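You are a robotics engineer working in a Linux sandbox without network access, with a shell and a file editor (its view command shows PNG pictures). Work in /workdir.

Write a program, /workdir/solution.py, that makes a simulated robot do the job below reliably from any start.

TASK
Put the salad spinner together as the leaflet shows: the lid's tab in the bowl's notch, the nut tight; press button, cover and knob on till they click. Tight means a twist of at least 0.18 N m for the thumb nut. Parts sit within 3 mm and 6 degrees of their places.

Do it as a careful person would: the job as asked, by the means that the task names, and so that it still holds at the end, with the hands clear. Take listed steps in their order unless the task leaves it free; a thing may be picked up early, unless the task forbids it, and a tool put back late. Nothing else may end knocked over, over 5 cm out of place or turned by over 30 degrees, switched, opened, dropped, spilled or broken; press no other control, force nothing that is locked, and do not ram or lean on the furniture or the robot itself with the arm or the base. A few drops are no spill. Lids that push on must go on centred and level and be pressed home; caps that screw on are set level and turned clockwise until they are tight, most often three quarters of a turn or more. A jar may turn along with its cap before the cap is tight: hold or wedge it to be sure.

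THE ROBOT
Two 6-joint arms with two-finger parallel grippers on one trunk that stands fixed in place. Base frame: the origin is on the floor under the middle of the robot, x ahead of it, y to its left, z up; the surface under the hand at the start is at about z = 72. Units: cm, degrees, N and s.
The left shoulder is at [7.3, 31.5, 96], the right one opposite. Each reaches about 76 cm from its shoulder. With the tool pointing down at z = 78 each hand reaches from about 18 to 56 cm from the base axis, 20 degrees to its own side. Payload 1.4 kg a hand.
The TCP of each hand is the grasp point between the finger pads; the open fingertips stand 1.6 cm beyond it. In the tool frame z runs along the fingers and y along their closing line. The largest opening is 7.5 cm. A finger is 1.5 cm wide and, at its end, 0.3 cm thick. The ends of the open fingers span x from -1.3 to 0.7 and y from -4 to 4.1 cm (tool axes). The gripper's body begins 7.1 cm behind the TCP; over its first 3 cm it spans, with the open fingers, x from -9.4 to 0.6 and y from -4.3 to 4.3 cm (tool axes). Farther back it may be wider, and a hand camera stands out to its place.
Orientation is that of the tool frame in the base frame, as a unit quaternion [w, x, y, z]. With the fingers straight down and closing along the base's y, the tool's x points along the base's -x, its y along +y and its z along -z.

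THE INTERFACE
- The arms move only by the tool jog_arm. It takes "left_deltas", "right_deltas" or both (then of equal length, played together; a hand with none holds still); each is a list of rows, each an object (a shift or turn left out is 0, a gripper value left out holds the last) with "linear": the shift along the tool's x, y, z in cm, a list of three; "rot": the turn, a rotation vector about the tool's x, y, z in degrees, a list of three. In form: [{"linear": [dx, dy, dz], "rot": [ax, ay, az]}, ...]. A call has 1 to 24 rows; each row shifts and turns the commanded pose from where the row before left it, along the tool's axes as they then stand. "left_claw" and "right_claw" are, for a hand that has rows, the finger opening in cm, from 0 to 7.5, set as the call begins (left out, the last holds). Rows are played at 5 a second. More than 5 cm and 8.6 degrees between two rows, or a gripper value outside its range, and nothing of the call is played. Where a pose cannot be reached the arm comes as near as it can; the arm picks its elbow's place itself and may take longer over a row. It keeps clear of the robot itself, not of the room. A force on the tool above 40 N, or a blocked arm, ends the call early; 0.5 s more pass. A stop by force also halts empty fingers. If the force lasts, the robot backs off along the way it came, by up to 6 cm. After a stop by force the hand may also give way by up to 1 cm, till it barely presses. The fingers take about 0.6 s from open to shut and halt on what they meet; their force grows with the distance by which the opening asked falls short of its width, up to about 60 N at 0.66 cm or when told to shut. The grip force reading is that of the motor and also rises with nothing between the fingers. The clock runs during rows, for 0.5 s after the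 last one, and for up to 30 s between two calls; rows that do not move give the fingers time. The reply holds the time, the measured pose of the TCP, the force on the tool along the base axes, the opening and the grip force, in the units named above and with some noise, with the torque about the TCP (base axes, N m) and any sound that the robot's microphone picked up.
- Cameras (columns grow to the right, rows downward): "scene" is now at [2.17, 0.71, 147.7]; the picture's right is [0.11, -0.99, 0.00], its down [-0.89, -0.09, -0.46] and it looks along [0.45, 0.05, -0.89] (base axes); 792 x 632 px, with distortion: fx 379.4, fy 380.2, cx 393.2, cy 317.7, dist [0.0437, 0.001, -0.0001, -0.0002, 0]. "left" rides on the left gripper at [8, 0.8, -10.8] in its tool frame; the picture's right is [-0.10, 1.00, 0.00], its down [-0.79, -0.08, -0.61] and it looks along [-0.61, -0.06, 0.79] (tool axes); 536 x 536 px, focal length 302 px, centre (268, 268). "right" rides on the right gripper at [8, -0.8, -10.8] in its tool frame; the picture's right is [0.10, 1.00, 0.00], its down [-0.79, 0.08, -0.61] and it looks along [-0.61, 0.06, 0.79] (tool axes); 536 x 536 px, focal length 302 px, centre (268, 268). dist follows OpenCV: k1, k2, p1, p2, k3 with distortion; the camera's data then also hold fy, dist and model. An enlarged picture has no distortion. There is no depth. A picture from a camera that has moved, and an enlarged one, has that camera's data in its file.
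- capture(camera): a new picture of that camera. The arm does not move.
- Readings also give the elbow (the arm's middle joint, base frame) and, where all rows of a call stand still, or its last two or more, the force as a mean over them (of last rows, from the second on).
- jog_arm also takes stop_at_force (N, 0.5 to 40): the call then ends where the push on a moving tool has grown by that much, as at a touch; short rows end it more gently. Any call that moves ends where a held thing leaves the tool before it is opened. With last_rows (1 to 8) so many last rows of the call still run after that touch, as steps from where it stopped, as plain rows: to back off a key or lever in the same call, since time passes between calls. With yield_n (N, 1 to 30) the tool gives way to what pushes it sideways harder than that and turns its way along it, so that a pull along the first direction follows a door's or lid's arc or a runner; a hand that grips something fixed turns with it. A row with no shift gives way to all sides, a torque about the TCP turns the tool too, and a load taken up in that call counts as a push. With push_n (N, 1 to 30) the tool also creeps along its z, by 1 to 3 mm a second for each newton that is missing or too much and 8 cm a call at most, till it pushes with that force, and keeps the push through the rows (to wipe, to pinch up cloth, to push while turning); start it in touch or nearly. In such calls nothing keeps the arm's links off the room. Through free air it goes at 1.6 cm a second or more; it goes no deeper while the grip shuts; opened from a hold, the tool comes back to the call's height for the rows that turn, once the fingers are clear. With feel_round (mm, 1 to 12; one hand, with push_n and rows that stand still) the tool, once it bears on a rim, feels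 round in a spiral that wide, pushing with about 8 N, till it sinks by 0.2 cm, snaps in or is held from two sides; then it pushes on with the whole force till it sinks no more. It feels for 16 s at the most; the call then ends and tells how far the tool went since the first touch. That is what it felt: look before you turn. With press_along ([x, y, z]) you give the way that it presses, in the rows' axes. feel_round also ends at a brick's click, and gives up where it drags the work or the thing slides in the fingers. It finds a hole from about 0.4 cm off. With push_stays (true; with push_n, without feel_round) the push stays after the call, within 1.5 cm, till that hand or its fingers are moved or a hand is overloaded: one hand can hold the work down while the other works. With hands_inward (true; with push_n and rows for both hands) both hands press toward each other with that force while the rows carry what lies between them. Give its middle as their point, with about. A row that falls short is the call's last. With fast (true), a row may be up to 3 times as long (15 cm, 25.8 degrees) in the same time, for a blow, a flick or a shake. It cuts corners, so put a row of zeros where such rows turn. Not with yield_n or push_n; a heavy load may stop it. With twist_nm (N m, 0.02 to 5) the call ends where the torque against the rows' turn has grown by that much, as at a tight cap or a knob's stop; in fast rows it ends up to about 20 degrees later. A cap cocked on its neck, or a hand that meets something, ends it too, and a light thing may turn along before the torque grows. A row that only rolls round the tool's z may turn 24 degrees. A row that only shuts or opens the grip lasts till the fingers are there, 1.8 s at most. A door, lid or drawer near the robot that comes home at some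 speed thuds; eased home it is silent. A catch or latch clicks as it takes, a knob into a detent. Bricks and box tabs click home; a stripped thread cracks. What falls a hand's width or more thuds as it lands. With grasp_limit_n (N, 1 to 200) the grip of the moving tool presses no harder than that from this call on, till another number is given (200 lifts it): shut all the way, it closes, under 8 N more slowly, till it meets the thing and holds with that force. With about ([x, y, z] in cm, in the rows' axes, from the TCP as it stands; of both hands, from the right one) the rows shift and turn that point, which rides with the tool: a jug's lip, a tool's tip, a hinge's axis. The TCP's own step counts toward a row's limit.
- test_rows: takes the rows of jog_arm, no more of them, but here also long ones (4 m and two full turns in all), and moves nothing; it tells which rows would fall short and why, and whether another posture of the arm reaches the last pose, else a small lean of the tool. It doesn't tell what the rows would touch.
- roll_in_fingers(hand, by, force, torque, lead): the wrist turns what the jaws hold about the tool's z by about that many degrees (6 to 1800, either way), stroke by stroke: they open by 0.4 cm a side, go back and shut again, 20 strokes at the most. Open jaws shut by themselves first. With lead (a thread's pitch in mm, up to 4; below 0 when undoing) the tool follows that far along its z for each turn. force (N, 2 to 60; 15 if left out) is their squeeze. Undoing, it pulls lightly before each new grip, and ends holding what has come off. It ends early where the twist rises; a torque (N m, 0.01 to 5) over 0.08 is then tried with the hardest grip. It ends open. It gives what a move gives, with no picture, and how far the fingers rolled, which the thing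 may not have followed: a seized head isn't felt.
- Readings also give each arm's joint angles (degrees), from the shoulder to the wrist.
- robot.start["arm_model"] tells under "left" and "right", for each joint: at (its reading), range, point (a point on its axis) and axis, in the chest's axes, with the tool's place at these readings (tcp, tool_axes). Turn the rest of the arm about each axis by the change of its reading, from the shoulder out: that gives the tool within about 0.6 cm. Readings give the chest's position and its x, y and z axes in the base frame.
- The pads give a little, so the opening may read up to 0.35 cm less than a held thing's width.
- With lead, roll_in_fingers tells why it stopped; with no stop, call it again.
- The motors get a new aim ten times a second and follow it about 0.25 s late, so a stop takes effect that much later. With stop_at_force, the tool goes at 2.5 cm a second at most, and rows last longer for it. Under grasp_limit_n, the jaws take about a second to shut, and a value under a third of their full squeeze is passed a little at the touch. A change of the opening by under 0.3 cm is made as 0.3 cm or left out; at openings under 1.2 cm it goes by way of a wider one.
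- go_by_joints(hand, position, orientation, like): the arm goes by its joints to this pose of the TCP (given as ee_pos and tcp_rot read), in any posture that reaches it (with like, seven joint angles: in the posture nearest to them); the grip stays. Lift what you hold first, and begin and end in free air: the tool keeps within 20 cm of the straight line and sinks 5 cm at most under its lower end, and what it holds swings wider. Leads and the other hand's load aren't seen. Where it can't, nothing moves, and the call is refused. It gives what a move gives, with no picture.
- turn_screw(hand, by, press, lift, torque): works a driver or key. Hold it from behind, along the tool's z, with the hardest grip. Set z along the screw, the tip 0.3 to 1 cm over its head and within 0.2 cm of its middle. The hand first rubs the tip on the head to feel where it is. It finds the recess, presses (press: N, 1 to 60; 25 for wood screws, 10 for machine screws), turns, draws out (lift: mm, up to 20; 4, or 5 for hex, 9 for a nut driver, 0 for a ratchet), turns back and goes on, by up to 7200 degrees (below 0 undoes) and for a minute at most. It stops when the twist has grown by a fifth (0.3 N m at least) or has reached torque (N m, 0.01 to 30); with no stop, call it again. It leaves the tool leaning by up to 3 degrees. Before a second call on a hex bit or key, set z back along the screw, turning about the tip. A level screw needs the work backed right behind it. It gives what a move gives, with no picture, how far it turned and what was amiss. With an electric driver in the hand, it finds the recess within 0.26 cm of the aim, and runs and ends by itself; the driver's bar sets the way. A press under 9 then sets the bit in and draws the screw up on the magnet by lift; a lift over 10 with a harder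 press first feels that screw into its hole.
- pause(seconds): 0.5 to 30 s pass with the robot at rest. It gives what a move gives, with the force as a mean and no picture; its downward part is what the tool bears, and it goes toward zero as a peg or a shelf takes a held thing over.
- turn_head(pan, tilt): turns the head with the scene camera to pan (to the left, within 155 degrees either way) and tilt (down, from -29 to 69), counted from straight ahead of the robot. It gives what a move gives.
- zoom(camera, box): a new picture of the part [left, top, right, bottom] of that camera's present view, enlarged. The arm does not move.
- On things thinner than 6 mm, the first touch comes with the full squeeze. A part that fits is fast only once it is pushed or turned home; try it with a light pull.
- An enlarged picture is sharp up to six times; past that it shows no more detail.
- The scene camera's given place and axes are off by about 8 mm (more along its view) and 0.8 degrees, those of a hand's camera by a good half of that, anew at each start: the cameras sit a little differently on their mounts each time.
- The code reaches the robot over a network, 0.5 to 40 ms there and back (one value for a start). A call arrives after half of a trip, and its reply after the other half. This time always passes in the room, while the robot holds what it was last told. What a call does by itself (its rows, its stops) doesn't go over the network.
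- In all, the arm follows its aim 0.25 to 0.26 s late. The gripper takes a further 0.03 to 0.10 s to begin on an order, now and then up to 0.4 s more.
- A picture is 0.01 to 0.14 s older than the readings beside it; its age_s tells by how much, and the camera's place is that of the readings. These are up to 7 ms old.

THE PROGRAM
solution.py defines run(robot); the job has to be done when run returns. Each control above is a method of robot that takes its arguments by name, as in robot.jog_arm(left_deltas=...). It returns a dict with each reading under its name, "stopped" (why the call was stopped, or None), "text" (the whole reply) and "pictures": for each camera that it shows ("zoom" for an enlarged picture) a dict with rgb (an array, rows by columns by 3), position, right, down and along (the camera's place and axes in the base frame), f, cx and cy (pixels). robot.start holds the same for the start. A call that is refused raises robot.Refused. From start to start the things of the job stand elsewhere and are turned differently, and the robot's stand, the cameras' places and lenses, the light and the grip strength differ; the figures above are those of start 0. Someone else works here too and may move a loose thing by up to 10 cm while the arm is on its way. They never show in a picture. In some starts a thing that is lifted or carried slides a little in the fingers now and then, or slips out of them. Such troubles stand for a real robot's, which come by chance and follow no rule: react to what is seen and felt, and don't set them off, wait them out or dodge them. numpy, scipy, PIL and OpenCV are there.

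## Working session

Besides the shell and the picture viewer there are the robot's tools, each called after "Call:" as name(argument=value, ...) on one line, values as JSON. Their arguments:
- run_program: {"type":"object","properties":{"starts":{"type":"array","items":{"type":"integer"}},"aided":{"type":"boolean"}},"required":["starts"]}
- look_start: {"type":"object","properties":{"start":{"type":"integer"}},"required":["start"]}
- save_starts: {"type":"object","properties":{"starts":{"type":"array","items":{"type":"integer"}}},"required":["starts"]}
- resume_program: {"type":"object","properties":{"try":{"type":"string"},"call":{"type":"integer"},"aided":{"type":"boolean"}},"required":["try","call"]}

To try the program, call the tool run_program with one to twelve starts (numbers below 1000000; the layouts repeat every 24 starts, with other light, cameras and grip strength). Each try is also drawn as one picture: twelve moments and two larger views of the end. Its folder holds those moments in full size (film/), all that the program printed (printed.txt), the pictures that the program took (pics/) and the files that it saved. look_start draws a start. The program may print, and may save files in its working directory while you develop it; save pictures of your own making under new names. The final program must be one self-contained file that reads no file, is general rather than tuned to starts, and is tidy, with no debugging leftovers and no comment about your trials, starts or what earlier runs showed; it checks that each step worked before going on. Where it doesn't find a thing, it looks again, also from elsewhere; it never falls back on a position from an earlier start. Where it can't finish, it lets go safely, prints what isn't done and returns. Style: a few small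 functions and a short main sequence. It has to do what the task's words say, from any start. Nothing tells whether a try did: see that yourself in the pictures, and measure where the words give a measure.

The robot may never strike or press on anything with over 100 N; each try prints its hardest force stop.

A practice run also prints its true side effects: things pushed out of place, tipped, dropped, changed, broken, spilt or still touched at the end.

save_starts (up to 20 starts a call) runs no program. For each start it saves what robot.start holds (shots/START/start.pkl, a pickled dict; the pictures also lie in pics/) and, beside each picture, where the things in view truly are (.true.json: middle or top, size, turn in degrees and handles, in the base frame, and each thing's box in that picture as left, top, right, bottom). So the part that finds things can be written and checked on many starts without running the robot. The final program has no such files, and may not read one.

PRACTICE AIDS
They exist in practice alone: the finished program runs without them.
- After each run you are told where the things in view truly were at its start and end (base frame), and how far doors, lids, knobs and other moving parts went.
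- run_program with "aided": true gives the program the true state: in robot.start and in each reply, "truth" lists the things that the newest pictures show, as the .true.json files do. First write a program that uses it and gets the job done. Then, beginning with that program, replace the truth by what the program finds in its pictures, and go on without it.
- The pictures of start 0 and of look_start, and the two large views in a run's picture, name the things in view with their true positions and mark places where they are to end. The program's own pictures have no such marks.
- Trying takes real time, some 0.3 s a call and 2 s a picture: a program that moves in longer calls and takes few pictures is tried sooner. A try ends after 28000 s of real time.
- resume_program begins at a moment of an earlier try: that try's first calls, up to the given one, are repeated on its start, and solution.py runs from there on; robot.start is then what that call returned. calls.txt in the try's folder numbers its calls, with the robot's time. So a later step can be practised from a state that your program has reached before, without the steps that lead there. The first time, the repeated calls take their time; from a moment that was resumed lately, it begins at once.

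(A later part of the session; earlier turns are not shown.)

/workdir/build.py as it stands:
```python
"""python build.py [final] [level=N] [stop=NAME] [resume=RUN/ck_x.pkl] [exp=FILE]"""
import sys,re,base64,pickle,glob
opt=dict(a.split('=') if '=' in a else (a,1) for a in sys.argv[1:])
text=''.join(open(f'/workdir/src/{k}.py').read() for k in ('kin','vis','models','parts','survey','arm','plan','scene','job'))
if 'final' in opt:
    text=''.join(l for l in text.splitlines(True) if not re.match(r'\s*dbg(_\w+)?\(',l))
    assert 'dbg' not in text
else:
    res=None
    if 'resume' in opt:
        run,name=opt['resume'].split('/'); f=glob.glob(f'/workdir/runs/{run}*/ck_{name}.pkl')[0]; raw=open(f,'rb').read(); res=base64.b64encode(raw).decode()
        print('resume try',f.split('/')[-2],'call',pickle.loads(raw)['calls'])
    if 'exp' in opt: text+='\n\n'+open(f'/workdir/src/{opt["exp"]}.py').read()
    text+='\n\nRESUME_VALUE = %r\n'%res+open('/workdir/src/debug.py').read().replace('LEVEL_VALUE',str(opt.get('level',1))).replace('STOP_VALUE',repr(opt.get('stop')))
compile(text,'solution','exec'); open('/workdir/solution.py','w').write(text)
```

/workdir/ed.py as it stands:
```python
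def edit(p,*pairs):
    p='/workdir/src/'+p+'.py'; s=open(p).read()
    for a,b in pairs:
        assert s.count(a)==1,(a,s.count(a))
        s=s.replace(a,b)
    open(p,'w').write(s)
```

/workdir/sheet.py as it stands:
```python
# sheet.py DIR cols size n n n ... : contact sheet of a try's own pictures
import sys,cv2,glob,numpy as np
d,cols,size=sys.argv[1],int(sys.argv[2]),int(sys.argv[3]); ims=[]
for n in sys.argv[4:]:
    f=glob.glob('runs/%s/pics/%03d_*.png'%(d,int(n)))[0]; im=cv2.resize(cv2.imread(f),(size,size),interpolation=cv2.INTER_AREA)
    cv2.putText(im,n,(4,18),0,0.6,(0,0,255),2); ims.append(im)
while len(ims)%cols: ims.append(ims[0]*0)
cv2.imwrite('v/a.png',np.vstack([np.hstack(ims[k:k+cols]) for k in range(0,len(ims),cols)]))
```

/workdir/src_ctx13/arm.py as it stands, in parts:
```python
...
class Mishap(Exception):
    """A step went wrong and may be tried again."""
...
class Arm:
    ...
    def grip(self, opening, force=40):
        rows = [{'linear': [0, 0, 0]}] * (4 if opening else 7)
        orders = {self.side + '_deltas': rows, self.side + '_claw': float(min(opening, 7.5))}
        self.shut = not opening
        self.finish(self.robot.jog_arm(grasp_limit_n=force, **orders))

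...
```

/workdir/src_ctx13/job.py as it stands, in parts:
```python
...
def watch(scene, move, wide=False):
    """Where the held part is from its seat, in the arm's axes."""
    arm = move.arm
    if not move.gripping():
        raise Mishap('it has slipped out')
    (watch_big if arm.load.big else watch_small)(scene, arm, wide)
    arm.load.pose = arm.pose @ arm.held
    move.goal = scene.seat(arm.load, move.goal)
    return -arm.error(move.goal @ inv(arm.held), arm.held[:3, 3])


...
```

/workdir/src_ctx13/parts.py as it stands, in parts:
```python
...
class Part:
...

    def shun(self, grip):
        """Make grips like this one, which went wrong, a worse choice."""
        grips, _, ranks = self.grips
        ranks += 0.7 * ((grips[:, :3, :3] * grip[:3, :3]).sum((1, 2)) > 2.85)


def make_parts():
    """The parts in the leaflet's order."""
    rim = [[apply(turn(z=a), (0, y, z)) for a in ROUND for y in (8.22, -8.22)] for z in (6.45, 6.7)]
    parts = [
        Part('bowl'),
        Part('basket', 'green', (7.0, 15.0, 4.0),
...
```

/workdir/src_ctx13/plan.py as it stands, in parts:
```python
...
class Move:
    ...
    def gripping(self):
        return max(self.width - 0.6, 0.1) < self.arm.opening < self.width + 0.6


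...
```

View /workdir/v/a.png

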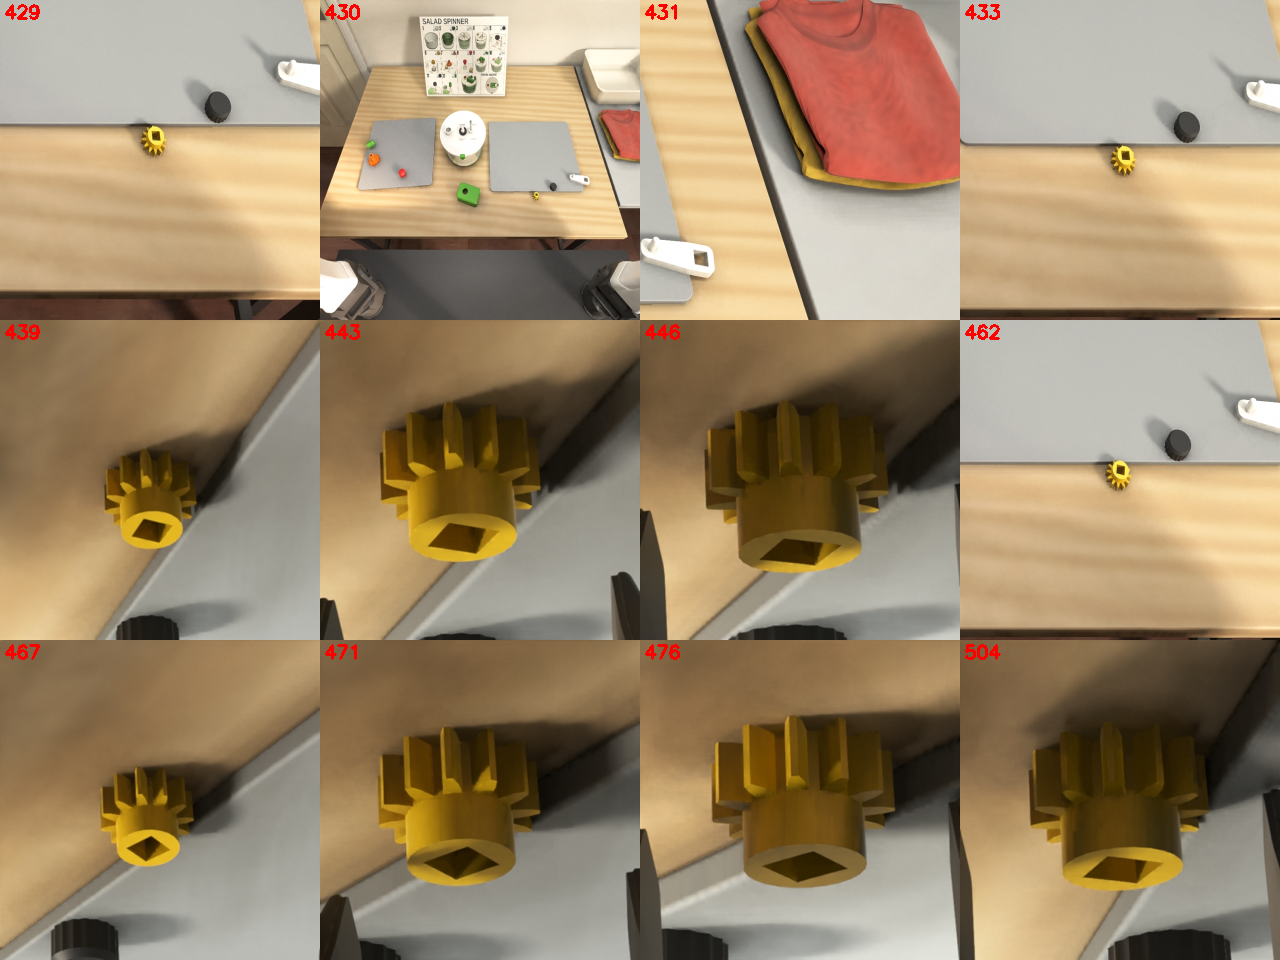

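```bash
cd /workdir && python - <<'E'
from ed import edit
edit('parts',('''    def shun(self, grip):
        """Make grips like this one, which went wrong, a worse choice."""
        grips, _, ranks = self.grips
        ranks += 0.7 * ((grips[:, :3, :3] * grip[:3, :3]).sum((1, 2)) > 2.85)
''','''    def shun(self, grip):
        """Make grips turned like this one, which went wrong, a worse choice."""
        grips, _, ranks = self.grips
        ranks += 0.7 * ((grips[:, :3, :3] * grip[:3, :3]).sum((1, 2)) > 2.85)

    def shun_width(self, width):
        """Make the hold of this width a worse choice: a board's edge, say, may keep the fingers from it."""
        _, widths, ranks = self.grips
        ranks += 0.8 * (widths == width)
        ranks -= ranks.min()
'''))
edit('job',('''    if not move.gripping():
        raise Mishap('the fingers missed it')
''','''    if not move.gripping():
        part.shun_width(move.width)
        raise Mishap('the fingers missed it')
'''))
E
cat src/survey.py; python build.py level=2
```

```text
# ---------------------------------------------------------------- finding the parts

def likeness(view, colour):
    """Which pixels of the view have this colour."""
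    hsv = cv2.cvtColor(view.smooth / 255, cv2.COLOR_RGB2HSV) * [0.5, 255, 1]
    hsv[..., 0] = (hsv[..., 0] + 20) % 180 - 20
    hsv[..., 2] /= np.median(hsv[..., 2])
    if colour == 'black':
        hsv[..., 1] *= np.minimum(2 * hsv[..., 2], 1)
    if colour in ('yellow', 'orange'):
        # Only their strength tells these from wood, so a pale picture is strengthened.
        hsv[..., 1] *= 100 / np.clip(np.percentile(hsv[..., 1], 80), 80, 100)
    low, high = np.transpose(COLOURS[colour])
    return ((hsv > low) & (hsv < high)).all(2)


def silhouette(view, shape, T):
    mask = np.zeros(view.rgb.shape[:2], np.uint8)
    for corners in np.clip(view.project(apply(T, shape.triangles))[0], -3000, 3000).round().astype(np.int32):
        cv2.fillConvexPoly(mask, corners, 1)
    return mask


def blobs(view, part, known):
    """Places on the table with a patch of the part's colour and size, likeliest first."""
    if part.name == 'bowl':
        guesses = [pose([x, y, TABLE]) for x in (40, 52, 64) for y in range(-48, 49, 12)]
        fits = search(view, part.shape, guesses, 7, keep=8, doubt=(1.0, 0.5))
        return [view.seen_at(apply(T, part.shape.middle), TABLE + part.shape.middle[2]) for _, T in fits]
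    if part.colour == 'white':
        mask = view.smooth.min(2) / np.median(view.smooth.max(2))
    else:
        mask = likeness(view, part.colour).astype(np.float32)
    for other in known:
        if other.colour == part.colour:
            mask[cv2.dilate(silhouette(view, other.shape, other.pose), np.ones((5, 5))) > 0] = np.median(mask)
    core, around, height = part.blob
    x, y = np.mgrid[15:90:0.3, -78:78:0.3]
    grid = np.dstack([x, y, np.full_like(x, TABLE + height)])
    uv = view.project(grid)[0].astype(np.float32)
    plan = cv2.GaussianBlur(cv2.remap(mask, uv[..., 0], uv[..., 1], cv2.INTER_LINEAR), (0, 0), core / 0.6)
    ring = [np.roll(plan, shift, (0, 1)) for shift in circle(around / 0.3, 12).round().astype(int)]
    response = (plan - np.sort(ring, axis=0)[-3]) * (x > 23) * (x < (78 if part.big else 71))
    peaks = (response >= cv2.dilate(response, np.ones((int(around * 4) | 1,) * 2))) & (response > 0.08)
    return grid[peaks][np.argsort(-response[peaks])]


def resting(part, attitude, x, y, floor):
    """The part's pose, so turned, with its middle over (x, y) and its lowest point on the floor."""
    points, middle = apply(attitude, part.shape.points), apply(attitude, part.shape.middle)
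    return pose([x - middle[0], y - middle[1], floor - points[:, 2].min()]) @ attitude


def grounded(view, part, T, floor):
    """A small part's distance is told better by the table under it than by its size."""
    ray = unit(apply(T, part.shape.middle) - view.eye)
    return T if part.big else pose(ray * (floor - apply(T, part.shape.points)[:, 2].min()) / ray[2]) @ T


def overlap(view, part, T, liking, blockers):
    """How well the part's colour fills its silhouette and ends with it; 1 where colour tells nothing."""
    if part.big or part.colour == 'white':
        return 1.0
    inside = silhouette(view, part.shape, T)
    width = int(0.25 * view.f / view.project(T[:3, 3])[1]) + 2
    around = cv2.dilate(inside, np.ones((2 * width + 1,) * 2)) > 0
    for body, place in blockers:
        if isinstance(body, Hand):
            around &= silhouette(view, body, place) == 0
    inside, liking = (inside > 0) & around, liking & around
    return min(1.0, 0.25 + (inside & liking).sum() / max(1, (inside | liking).sum()))


def polish(view, shape, T, blockers, doubt):
    """Fit afresh from poses close by, since edges that lie close together are easily mistaken."""
    best = fit(view, shape, T, blockers, (3, 1.8), doubt)
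    for _ in range(3):
        score, T = best
        pivot = apply(T, shape.middle)
        depth = view.project(pivot)[1]
        size = min(0.03 * shape.radius + 0.04, 8 * depth / view.f)
        ray = unit(pivot - view.eye) * min(depth / shape.radius, 3 * doubt[0] / size)
        axes = np.array([*view.camera[:3, :2].T, ray])
        shifts = np.r_[axes, -axes, 2 * axes[2:], -2 * axes[2:]] * size
        turns = np.r_[axes[:2], -axes[:2]] * min(np.degrees(1.5 * size / shape.radius), doubt[len(doubt) // 2])
        for step in np.r_[np.c_[shifts, 0 * shifts], np.c_[0 * turns, turns]]:
            best = max(best, fit(view, shape, nudged(T, step, pivot), blockers, (4, 2.5, 1.8), doubt, 400), key=first)
        if best[0] < score + 0.02:
            break
    return best


def match(view, part, guesses, slack, doubt, blockers=(), twins=True):
    """The best fit near any of the guesses, as (score, pose); edges and colour both count."""
    liking = None if part.big else likeness(view, part.colour)
    fits = search(view, part.shape, guesses, slack, liking, blockers, 5 if part.big else 10, doubt)
    if not fits:
        return 0.0, guesses[0]
    T = max(fits, key=lambda item: item[0] * overlap(view, part, item[1], liking, blockers) * part.odds(item[1]))[1]
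    if part.name == 'bowl':
        T = mark_turn(view, T)
    score, T = polish(view, part.shape, T, blockers, doubt)
    if twins and part.name in TWINS:
        twins = [T @ turn(z=a) for a in TWINS[part.name]]
        score, T = max((fit(view, part.shape, P, blockers, (6, 3, 1.8), doubt, 1500) for P in twins), key=first)
    return score * max(overlap(view, part, T, liking, blockers), 0.8), T


def mark_turn(view, T):
    """Turn the bowl's pose so that its mark lies on the green triangle under the notch, if that shows."""
    x, z = np.mgrid[-1.4:1.41:0.1, 6.5:8.6:0.25].reshape(2, -1)
    inside = np.clip(((z - 7.1) * 0.9 / 1.75 - abs(x)) / 0.3 + 0.5, 0, 1)
    spins, lifts = np.mgrid[-180:180:0.2, -0.75:0.8:0.25].reshape(2, -1, 1)
    angles = np.radians(spins) + x / 9.6
    points = apply(T, np.dstack([9.6 * np.sin(angles), -9.6 * np.cos(angles), z + lifts]))
    uv = view.project(points)[0].astype(np.float32)
    green = cv2.remap(likeness(view, 'green').astype(np.float32), uv[..., 0], uv[..., 1], cv2.INTER_LINEAR)
    response = green @ (inside / inside.sum() - 1.5 * (1 - inside) / (1 - inside).sum())
    return T @ turn(z=spins[response.argmax(), 0]) if response.max() > 0.55 else T


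def locate(view, part, spot, floors, doubt):
    """Fit the part, however it lies on one of the floors, to the patch of colour at the spot."""
    guesses = []
    for floor in floors:
        for attitude in part.attitudes():
            level = apply(resting(part, attitude, 0, 0, floor), part.shape.middle)[2]
            guesses.append(resting(part, attitude, *view.seen_at(spot, level)[:2], floor))
    return match(view, part, guesses, min(4.0, 0.8 + 0.7 * part.shape.radius), doubt)
```

Call:
run_program(starts=[156,160,161,162,155,164,180,166,167,168,169,170])

```text
start 156: the program ran to its end; ended at 997 s after 845 calls; force stops 1, the hardest at 52 N; side effects: none; picture: runs/063_start156/film.png
truly, at the start (base frame, cm): spinner basket middle [57.0, -13.0, 76.5], turned -90.0 degrees; drive plate middle [60.1, -34.6, 75.2], turned -13.0 degrees; spinner lid middle [58.5, 32.8, 76.0], turned -86.0 degrees; bearing bush middle [38.4, 27.6, 72.8], turned -114.0 degrees; small gear middle [41.8, 54.3, 73.2], turned 0.0 degrees; large gear middle [49.3, 47.9, 74.6], turned -3.0 degrees; crank arm middle [41.8, -41.1, 74.1], turned 80.0 degrees; brake button middle [43.4, 33.7, 74.0], turned 166.0 degrees; gear cover middle [36.0, 5.4, 73.6], turned 72.0 degrees; thumb nut middle [38.8, -29.6, 73.5], turned -36.0 degrees; crank knob middle [55.8, 51.0, 74.0], turned 43.0 degrees; right drying board middle [52.5, -23.0, 72.4], turned -90.0 degrees; left drying board middle [53.9, 37.5, 72.4], turned -86.0 degrees
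truly, at the end (base frame, cm): spinner basket middle [54.9, 7.9, 76.6], turned -73.0 degrees; spinner lid middle [54.7, 7.9, 84.4], turned -89.0 degrees; bearing bush middle [54.9, 7.9, 82.3], turned -169.0 degrees; small gear middle [54.9, 8.0, 83.9], turned -147.0 degrees; large gear middle [54.9, 4.4, 84.8], turned -90.0 degrees; crank arm middle [44.4, -41.9, 74.0], turned 73.0 degrees; brake button middle [54.9, 13.9, 83.5], turned 140.0 degrees; gear cover middle [55.0, 5.9, 83.8], turned -89.0 degrees; thumb nut middle [38.8, -29.6, 73.5], turned -36.0 degrees; crank knob middle [55.8, 51.0, 74.0], turned 43.0 degrees
The crank: the right arm stopped in row 2 (right hand): the held thing left the tool; the commanded pose is now the measured one. Trying again.
While clearing the hands: the right arm stopped in row 2 (right hand): the held thing left the tool; the commanded pose is now the measured one
The crank: the fingers missed it. Trying again.
The crank: the fingers missed it. Trying again.
The crank: the right arm stopped (right hand): the force on the tool passed its limit at 52 N (the readings are from after the stop); the commanded pose is now the measured one. Trying again.
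The crank: it is not where it was. Trying again.
The crank: it is not where it was. Trying again.
The crank: the fingers missed it. Trying again.
The crank: it is not where it was. Trying again.
The crank: it is not where it was. Trying again.
The crank: the right arm cannot reach there. Trying again.
Stopped: no way was found to mount the crank
Not done: crank, nut, knob, tightening the nut
real time 1287 s, cpu 241 s, calls 845

start 160: the program ran to its end; ended at 1382 s after 1061 calls; force stops 0; side effects: none; picture: runs/063_start160/film.png
truly, at the start (base frame, cm): spinner basket middle [59.4, -21.4, 76.5], turned 8.0 degrees; drive plate middle [53.6, -41.7, 75.2], turned 85.0 degrees; spinner lid middle [55.9, 28.7, 76.0], turned -89.0 degrees; bearing bush middle [39.8, 25.0, 73.5], turned -81.0 degrees; small gear middle [37.6, 31.2, 73.6], turned 8.0 degrees; large gear middle [38.4, 37.4, 74.6], turned 43.0 degrees; crank arm middle [39.4, -23.9, 74.1], turned -172.0 degrees; brake button middle [36.8, 47.0, 74.0], turned 89.0 degrees; gear cover middle [37.7, -9.0, 74.1], turned 6.0 degrees; thumb nut middle [38.0, -38.5, 73.5], turned 55.0 degrees; crank knob middle [53.1, 47.0, 74.0], turned 34.0 degrees; right drying board middle [51.4, -29.6, 72.4], turned -89.0 degrees; left drying board middle [51.5, 33.7, 72.4], turned -89.0 degrees
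truly, at the end (base frame, cm): spinner basket middle [54.5, 2.6, 76.6], turned 11.0 degrees; spinner lid middle [54.2, 2.5, 84.4], turned -91.0 degrees; bearing bush middle [54.4, 2.6, 82.3], turned -141.0 degrees; small gear middle [54.5, 2.6, 83.9], turned -54.0 degrees; large gear middle [54.3, -0.9, 84.8], turned -9.0 degrees; crank arm middle [53.9, -3.5, 87.0], turned -100.0 degrees; brake button middle [54.5, 8.5, 83.5], turned 30.0 degrees; gear cover middle [54.4, 0.5, 83.8], turned -91.0 degrees; thumb nut middle [54.3, -0.9, 87.3], turned 87.0 degrees; crank knob middle [53.4, -6.3, 88.3], turned 116.0 degrees; left drying board middle [51.5, 33.7, 72.4], turned -89.0 degrees
The basket: it is not where it was. Trying again.
The spinner is together.
real time 1836 s, cpu 222 s, calls 1061

start 161: the program ran to its end; ended at 1461 s after 1102 calls; force stops 0; side effects: none; picture: runs/063_start161/film.png
truly, at the start (base frame, cm): spinner basket middle [55.7, -23.3, 76.5], turned -84.0 degrees; drive plate middle [67.4, -44.3, 75.2], turned 155.0 degrees; spinner lid middle [60.5, 24.1, 76.0], turned -88.0 degrees; bearing bush middle [45.2, 16.2, 73.5], turned -88.0 degrees; small gear middle [49.2, 40.1, 73.6], turned 11.0 degrees; large gear middle [45.5, 27.8, 74.6], turned -60.0 degrees; crank arm middle [38.1, -36.5, 74.1], turned -80.0 degrees; brake button middle [37.1, 31.0, 73.2], turned -144.0 degrees; gear cover middle [35.8, -18.5, 74.3], turned 147.0 degrees; thumb nut middle [39.1, -53.2, 73.3], turned -19.0 degrees; crank knob middle [61.0, 37.1, 74.0], turned 50.0 degrees; left drying board middle [56.0, 29.0, 72.4], turned -88.0 degrees; spinner bowl middle [55.0, -2.0, 76.9], turned -90.0 degrees; right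 drying board middle [52.4, -33.7, 72.4], turned -84.0 degrees
truly, at the end (base frame, cm): spinner basket middle [54.6, -2.4, 76.6], turned -58.0 degrees; drive plate middle [54.5, -2.4, 82.1], turned -151.0 degrees; spinner lid middle [54.3, -2.5, 84.4], turned -92.0 degrees; bearing bush middle [54.5, -2.4, 82.3], turned -118.0 degrees; small gear middle [54.5, -2.4, 83.9], turned -54.0 degrees; large gear middle [54.4, -6.0, 84.8], turned -98.0 degrees; crank arm middle [54.0, -8.6, 87.0], turned -99.0 degrees; brake button middle [54.7, 3.5, 83.5], turned -173.0 degrees; gear cover middle [54.4, -4.5, 83.8], turned -92.0 degrees; thumb nut middle [54.4, -5.9, 87.3], turned -11.0 degrees; crank knob middle [53.5, -11.4, 88.3], turned -81.0 degrees
The spinner is together.
real time 1841 s, cpu 205 s, calls 1102

start 162: the program ran to its end; ended at 1514 s after 1133 calls; force stops 0; side effects: none; picture: runs/063_start162/film.png
truly, at the start (base frame, cm): spinner basket middle [57.4, -23.5, 76.5], turned -90.0 degrees; drive plate middle [64.6, -43.5, 75.2], turned 97.0 degrees; spinner lid middle [56.8, 20.5, 76.0], turned -90.0 degrees; bearing bush middle [40.7, 17.1, 73.5], turned 160.0 degrees; small gear middle [37.1, 26.0, 73.4], turned -10.0 degrees; large gear middle [41.4, 34.1, 74.6], turned 56.0 degrees; crank arm middle [36.8, -23.2, 73.9], turned 132.0 degrees; brake button middle [36.4, 11.9, 73.2], turned -6.0 degrees; gear cover middle [36.8, -5.5, 73.6], turned 164.0 degrees; thumb nut middle [36.3, -41.0, 72.7], turned -95.0 degrees; left drying board middle [52.5, 25.5, 72.4], turned -90.0 degrees; spinner bowl middle [55.0, -2.0, 76.9], turned -90.0 degrees; right drying board middle [52.9, -33.5, 72.4],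 turned -90.0 degrees
truly, at the end (base frame, cm): spinner basket middle [54.6, -2.2, 76.6], turned -58.0 degrees; drive plate middle [54.6, -2.2, 82.1], turned 118.0 degrees; spinner lid middle [54.4, -2.2, 84.4], turned -92.0 degrees; bearing bush middle [54.5, -2.2, 82.3], turned 106.0 degrees; small gear middle [54.6, -2.2, 83.9], turned -54.0 degrees; large gear middle [54.5, -5.7, 84.8], turned -9.0 degrees; crank arm middle [54.0, -8.3, 87.0], turned -100.0 degrees; brake button middle [54.8, 3.8, 83.5], turned -7.0 degrees; gear cover middle [54.5, -4.3, 83.8], turned -92.0 degrees; thumb nut middle [54.4, -5.7, 87.3], turned -59.0 degrees; crank knob middle [53.5, -11.2, 88.3], turned -67.0 degrees
The drive plate: it is not where it was. Trying again.
The spinner is together.
real time 1872 s, cpu 218 s, calls 1133

start 155: the program ran to its end; ended at 1451 s after 1085 calls; force stops 0; side effects: none; picture: runs/063_start155/film.png
truly, at the start (base frame, cm): spinner basket middle [59.7, -25.4, 76.5], turned 95.0 degrees; drive plate middle [64.4, -46.1, 75.2], turned -162.0 degrees; spinner lid middle [58.5, 20.3, 76.0], turned -88.0 degrees; bearing bush middle [37.0, 13.6, 72.7], turned -71.0 degrees; small gear middle [41.1, 18.8, 73.6], turned 97.0 degrees; large gear middle [42.7, 27.2, 74.6], turned -88.0 degrees; crank arm middle [36.9, -33.5, 74.1], turned 69.0 degrees; brake button middle [43.9, 37.5, 74.0], turned -119.0 degrees; gear cover middle [39.5, -21.0, 74.4], turned 126.0 degrees; thumb nut middle [38.5, -50.1, 73.5], turned -105.0 degrees; crank knob middle [56.0, 39.7, 73.9], turned -145.0 degrees; right drying board middle [51.7, -35.5, 72.4], turned -89.0 degrees; left drying board middle [54.0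, 25.1, 72.4], turned -88.0 degrees; spinner bowl middle [55.0, -2.0, 76.9], turned -90.0 degrees
truly, at the end (base frame, cm): spinner basket middle [54.7, -2.3, 76.6], turned 126.0 degrees; drive plate middle [54.6, -2.3, 82.1], turned -121.0 degrees; spinner lid middle [54.5, -2.3, 84.4], turned -93.0 degrees; bearing bush middle [54.6, -2.3, 82.3], turned -59.0 degrees; small gear middle [54.6, -2.3, 83.9], turned 51.0 degrees; large gear middle [54.6, -5.8, 84.8], turned -86.0 degrees; crank arm middle [54.9, -8.4, 87.0], turned -83.0 degrees; brake button middle [54.9, 3.6, 83.5], turned -169.0 degrees; gear cover middle [54.6, -4.4, 83.8], turned -92.0 degrees; thumb nut middle [54.5, -5.8, 87.3], turned -61.0 degrees; crank knob middle [55.2, -11.3, 88.3], turned -51.0 degrees; right drying board middle [51.7, -35.5, 72.4], turned -89.0 degrees
The knob: the left arm stopped in row 12 (left hand): the held thing left the tool; the commanded pose is now the measured one. Trying again.
The spinner is together.
real time 1817 s, cpu 219 s, calls 1085

start 164: the program ran to its end; ended at 1572 s after 1194 calls; force stops 0; side effects: none; picture: runs/063_start164/film.png
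truly, at the start (base frame, cm): spinner basket middle [63.0, -29.5, 76.5], turned -92.0 degrees; drive plate middle [71.1, -52.3, 75.2], turned 148.0 degrees; spinner lid middle [64.4, 18.4, 76.0], turned -80.0 degrees; bearing bush middle [45.3, 6.5, 72.7], turned -85.0 degrees; small gear middle [49.2, 15.2, 73.6], turned -80.0 degrees; large gear middle [43.0, 20.1, 74.2], turned 89.0 degrees; crank arm middle [42.2, -39.0, 73.9], turned -121.0 degrees; brake button middle [49.8, 31.4, 74.0], turned 135.0 degrees; gear cover middle [42.0, -12.6, 73.6], turned -78.0 degrees; thumb nut middle [41.9, -52.1, 73.2], turned 113.0 degrees; crank knob middle [55.0, 35.3, 74.0], turned 162.0 degrees; spinner bowl middle [60.0, -7.0, 76.9], turned -90.0 degrees; right drying board middle [58.0, -39.3, 72.4], turned -92.0 degrees
truly, at the end (base frame, cm): spinner basket middle [59.9, -6.8, 76.6], turned -109.0 degrees; spinner lid middle [59.7, -6.8, 84.4], turned -104.0 degrees; small gear middle [59.9, -6.8, 83.9], turned -111.0 degrees; large gear middle [59.1, -10.3, 84.8], turned 82.0 degrees; crank arm middle [58.9, -12.9, 87.0], turned -94.0 degrees; brake button middle [61.4, -1.1, 83.5], turned 101.0 degrees; gear cover middle [59.4, -8.9, 83.8], turned -104.0 degrees; thumb nut middle [59.0, -10.2, 87.3], turned 117.0 degrees; crank knob middle [58.7, -15.8, 88.3], turned -103.0 degrees
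The basket: it is not where it was. Trying again.
The knob: it does not sit right. Trying again.
The spinner is together.
real time 1954 s, cpu 246 s, calls 1194

start 180: the program ran to its end; ended at 1570 s after 1169 calls; force stops 0; side effects: none; picture: runs/063_start180/film.png
truly, at the start (base frame, cm): spinner basket middle [57.0, -13.0, 76.5], turned -90.0 degrees; drive plate middle [60.1, -34.6, 75.2], turned -13.0 degrees; spinner lid middle [58.5, 32.8, 76.0], turned -86.0 degrees; bearing bush middle [38.4, 27.6, 72.8], turned -114.0 degrees; small gear middle [41.8, 54.3, 73.2], turned 0.0 degrees; large gear middle [49.3, 47.9, 74.6], turned -3.0 degrees; crank arm middle [41.8, -41.1, 74.1], turned 80.0 degrees; brake button middle [43.4, 33.7, 74.0], turned 166.0 degrees; gear cover middle [36.0, 5.4, 73.6], turned 72.0 degrees; thumb nut middle [38.8, -29.6, 73.5], turned -36.0 degrees; crank knob middle [55.8, 51.0, 74.0], turned 43.0 degrees; spinner bowl middle [55.0, 8.0, 76.9], turned -90.0 degrees; left drying board middle [53.9, 37.5, 72.4], turned -86.0 degrees; right drying board middle [52.5, -23.0, 72.4], turned -90.0 degrees
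truly, at the end (base frame, cm): spinner basket middle [54.6, 7.7, 76.6], turned -129.0 degrees; drive plate middle [54.6, 7.8, 82.1], turned -30.0 degrees; spinner lid middle [54.5, 7.8, 84.4], turned -89.0 degrees; bearing bush middle [54.7, 7.8, 82.3], turned -176.0 degrees; large gear middle [54.9, 4.4, 84.8], turned -49.0 degrees; crank arm middle [56.7, 2.5, 87.0], turned -46.0 degrees; brake button middle [54.6, 13.8, 83.5], turned 143.0 degrees; gear cover middle [54.8, 5.7, 83.8], turned -89.0 degrees; thumb nut middle [54.8, 4.3, 87.3], turned -28.0 degrees; crank knob middle [58.7, 0.4, 88.3], turned 132.0 degrees
The spinner is together.
real time 1933 s, cpu 233 s, calls 1169

start 166: the program ran to its end; ended at 1552 s after 1186 calls; force stops 0; side effects: none; picture: runs/063_start166/film.png
truly, at the start (base frame, cm): spinner basket middle [56.9, -17.6, 76.5], turned -90.0 degrees; drive plate middle [56.9, -37.6, 75.2], turned -90.0 degrees; spinner lid middle [57.6, 24.5, 76.0], turned -89.0 degrees; bearing bush middle [43.8, 45.5, 73.1], turned 41.0 degrees; small gear middle [40.7, 24.3, 73.6], turned 81.0 degrees; large gear middle [39.5, 31.2, 74.6], turned -169.0 degrees; crank arm middle [41.6, -26.6, 74.1], turned -90.0 degrees; brake button middle [43.3, 38.7, 74.0], turned -104.0 degrees; gear cover middle [37.7, -15.7, 74.4], turned -138.0 degrees; thumb nut middle [36.8, -34.0, 73.2], turned 147.0 degrees; crank knob middle [64.0, 38.2, 74.0], turned -71.0 degrees; left drying board middle [53.3, 29.5, 72.4], turned -89.0 degrees; spinner bowl middle [55.0, 3.0, 76.9], turned -90.0 degrees; right drying board middle [52.4, -27.6, 72.4], turned -90.0 degrees
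truly, at the end (base frame, cm): spinner basket middle [54.5, 2.4, 76.6], turned -63.0 degrees; drive plate middle [54.4, 2.4, 82.1], turned -59.0 degrees; spinner lid middle [54.2, 2.3, 84.4], turned -91.0 degrees; bearing bush middle [54.4, 2.4, 82.3], turned -73.0 degrees; small gear middle [54.4, 2.4, 83.9], turned 39.0 degrees; large gear middle [54.4, -1.1, 84.8], turned 172.0 degrees; crank arm middle [53.9, -3.7, 87.0], turned -101.0 degrees; brake button middle [54.5, 8.3, 83.5], turned -154.0 degrees; gear cover middle [54.4, 0.3, 83.8], turned -90.0 degrees; thumb nut middle [54.3, -1.1, 87.3], turned -137.0 degrees; crank knob middle [53.3, -6.5, 88.3], turned -163.0 degrees
The bush: it does not sit right. Trying again.
The spinner is together.
real time 1959 s, cpu 236 s, calls 1186

start 167: the program ran to its end; ended at 1511 s after 1148 calls; force stops 0; side effects: none; picture: runs/063_start167/film.png
truly, at the start (base frame, cm): spinner basket middle [56.1, -18.6, 76.5], turned -89.0 degrees; drive plate middle [60.9, -41.1, 75.2], turned -176.0 degrees; spinner lid middle [56.7, 26.2, 76.0], turned -101.0 degrees; bearing bush middle [35.6, 21.7, 73.1], turned 179.0 degrees; small gear middle [43.5, 26.6, 73.6], turned -52.0 degrees; large gear middle [38.2, 38.6, 74.3], turned 143.0 degrees; crank arm middle [40.3, -33.0, 74.1], turned 44.0 degrees; brake button middle [47.7, 41.0, 74.0], turned -3.0 degrees; gear cover middle [38.7, 2.5, 73.6], turned 74.0 degrees; thumb nut middle [37.7, -42.3, 73.5], turned 153.0 degrees; crank knob middle [55.3, 44.5, 74.0], turned 7.0 degrees; right drying board middle [51.8, -28.7, 72.4], turned -89.0 degrees; left drying board middle [53.4, 31.9, 72.4], turned -101.0 degrees
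truly, at the end (base frame, cm): spinner basket middle [54.5, 2.7, 76.6], turned -57.0 degrees; drive plate middle [54.5, 2.6, 82.1], turned -119.0 degrees; spinner lid middle [54.3, 2.6, 84.4], turned -89.0 degrees; bearing bush middle [54.5, 2.6, 82.3], turned 140.0 degrees; small gear middle [54.5, 2.6, 83.9], turned -111.0 degrees; large gear middle [54.6, -0.9, 84.8], turned 84.0 degrees; crank arm middle [54.1, -3.4, 87.0], turned -100.0 degrees; brake button middle [54.4, 8.6, 83.5], turned -44.0 degrees; gear cover middle [54.5, 0.5, 83.8], turned -90.0 degrees; thumb nut middle [54.5, -0.9, 87.3], turned 179.0 degrees; crank knob middle [53.6, -6.3, 88.3], turned -162.0 degrees
The spinner is together.
real time 1925 s, cpu 225 s, calls 1148

start 168: the program ran to its end; ended at 1373 s after 1054 calls; force stops 0; side effects: none; picture: runs/063_start168/film.png
truly, at the start (base frame, cm): spinner basket middle [58.3, -13.9, 76.5], turned -86.0 degrees; drive plate middle [57.7, -37.8, 75.2], turned 83.0 degrees; spinner lid middle [56.4, 30.5, 76.0], turned -94.0 degrees; bearing bush middle [38.3, 24.2, 73.5], turned 130.0 degrees; small gear middle [44.7, 45.8, 73.6], turned -143.0 degrees; large gear middle [38.6, 40.0, 74.6], turned -15.0 degrees; crank arm middle [37.7, -18.6, 73.8], turned -67.0 degrees; brake button middle [31.4, 53.1, 73.2], turned 22.0 degrees; gear cover middle [39.3, 8.0, 73.6], turned -77.0 degrees; thumb nut middle [41.0, -39.6, 73.5], turned -150.0 degrees; left drying board middle [52.4, 35.8, 72.4], turned -94.0 degrees; right drying board middle [54.4, -24.1, 72.4], turned -86.0 degrees; spinner bowl middle [55.0, 8.0, 76.9], turned -90.0 degrees
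truly, at the end (base frame, cm): spinner basket middle [54.9, 7.8, 76.6], turned -71.0 degrees; drive plate middle [55.0, 7.8, 82.2], turned 119.0 degrees; spinner lid middle [54.8, 7.9, 84.4], turned -91.0 degrees; bearing bush middle [55.0, 7.9, 82.3], turned 110.0 degrees; small gear middle [55.0, 7.8, 83.9], turned -143.0 degrees; large gear middle [55.0, 4.4, 84.8], turned -96.0 degrees; crank arm middle [54.7, 1.8, 87.0], turned -96.0 degrees; brake button middle [55.1, 13.9, 83.5], turned 10.0 degrees; gear cover middle [54.9, 5.9, 83.8], turned -90.0 degrees; thumb nut middle [54.9, 4.4, 87.3], turned -124.0 degrees; crank knob middle [54.4, -1.1, 88.3], turned -31.0 degrees
The spinner is together.
real time 1737 s, cpu 195 s, calls 1054

start 169: the program ran to its end; ended at 1378 s after 1032 calls; force stops 0; side effects: none; picture: runs/063_start169/film.png
truly, at the start (base frame, cm): spinner basket middle [55.0, -19.8, 76.5], turned -90.0 degrees; drive plate middle [61.4, -40.7, 75.2], turned 12.0 degrees; spinner lid middle [56.0, 27.3, 76.0], turned -91.0 degrees; bearing bush middle [40.0, 21.3, 73.5], turned 5.0 degrees; small gear middle [39.4, 28.9, 73.6], turned 3.0 degrees; large gear middle [37.4, 36.5, 74.6], turned 102.0 degrees; crank arm middle [38.7, -26.1, 74.1], turned 97.0 degrees; brake button middle [40.1, 47.1, 74.0], turned 83.0 degrees; gear cover middle [35.4, -2.0, 73.6], turned -58.0 degrees; thumb nut middle [36.6, -39.2, 73.5], turned 119.0 degrees; crank knob middle [63.5, 40.7, 74.0], turned 8.0 degrees; right drying board middle [50.6, -29.8, 72.4], turned -90.0 degrees; left drying board middle [51.8, 32.4, 72.4], turned -91.0 degrees
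truly, at the end (base frame, cm): spinner basket middle [54.7, 2.7, 76.6], turned -61.0 degrees; spinner lid middle [54.5, 2.7, 84.4], turned -94.0 degrees; bearing bush middle [54.7, 2.7, 82.3], turned -67.0 degrees; small gear middle [54.7, 2.7, 83.9], turned -30.0 degrees; large gear middle [54.5, -0.8, 84.8], turned 87.0 degrees; crank arm middle [54.2, -3.4, 87.0], turned -96.0 degrees; brake button middle [55.1, 8.6, 83.5], turned 34.0 degrees; gear cover middle [54.6, 0.6, 83.8], turned -94.0 degrees; thumb nut middle [54.5, -0.8, 87.3], turned 112.0 degrees; crank knob middle [53.9, -6.3, 88.2], turned -80.0 degrees
The spinner is together.
real time 1766 s, cpu 200 s, calls 1032

start 170: the program ran to its end; ended at 1512 s after 1133 calls; force stops 0; side effects: none; picture: runs/063_start170/film.png
truly, at the start (base frame, cm): spinner basket middle [55.1, -19.4, 76.5], turned -89.0 degrees; drive plate middle [60.6, -42.6, 75.2], turned -135.0 degrees; spinner lid middle [58.4, 26.7, 76.0], turned -87.0 degrees; bearing bush middle [38.3, 30.0, 73.1], turned -29.0 degrees; small gear middle [38.5, 20.0, 73.3], turned -87.0 degrees; large gear middle [37.1, 45.7, 74.3], turned 8.0 degrees; crank arm middle [40.4, -25.5, 74.1], turned 146.0 degrees; brake button middle [43.8, 44.2, 74.0], turned -34.0 degrees; gear cover middle [35.9, 7.0, 73.6], turned 134.0 degrees; thumb nut middle [37.4, -43.0, 73.5], turned -26.0 degrees; crank knob middle [51.5, 39.9, 74.0], turned 47.0 degrees; spinner bowl middle [55.0, 3.0, 76.9], turned -90.0 degrees; left drying board middle [53.8, 31.5, 72.4], turned -87.0 degrees; right drying board middle [50.8, -29.5, 72.4], turned -89.0 degrees
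truly, at the end (base frame, cm): spinner basket middle [54.9, 2.8, 76.6], turned -63.0 degrees; drive plate middle [54.9, 2.7, 82.1], turned -91.0 degrees; spinner lid middle [54.6, 2.6, 84.4], turned -92.0 degrees; bearing bush middle [54.8, 2.7, 82.3], turned -80.0 degrees; small gear middle [54.9, 2.8, 83.9], turned -87.0 degrees; large gear middle [54.7, -0.9, 84.8], turned -94.0 degrees; crank arm middle [54.7, -3.5, 87.0], turned -90.0 degrees; brake button middle [55.0, 8.6, 83.5], turned -66.0 degrees; gear cover middle [54.7, 0.6, 83.8], turned -92.0 degrees; thumb nut middle [54.6, -0.8, 87.3], turned 4.0 degrees; crank knob middle [54.6, -6.4, 88.3], turned 128.0 degrees
The knob: it does not sit right. Trying again.
The spinner is together.
real time 1902 s, cpu 222 s, calls 1133
```

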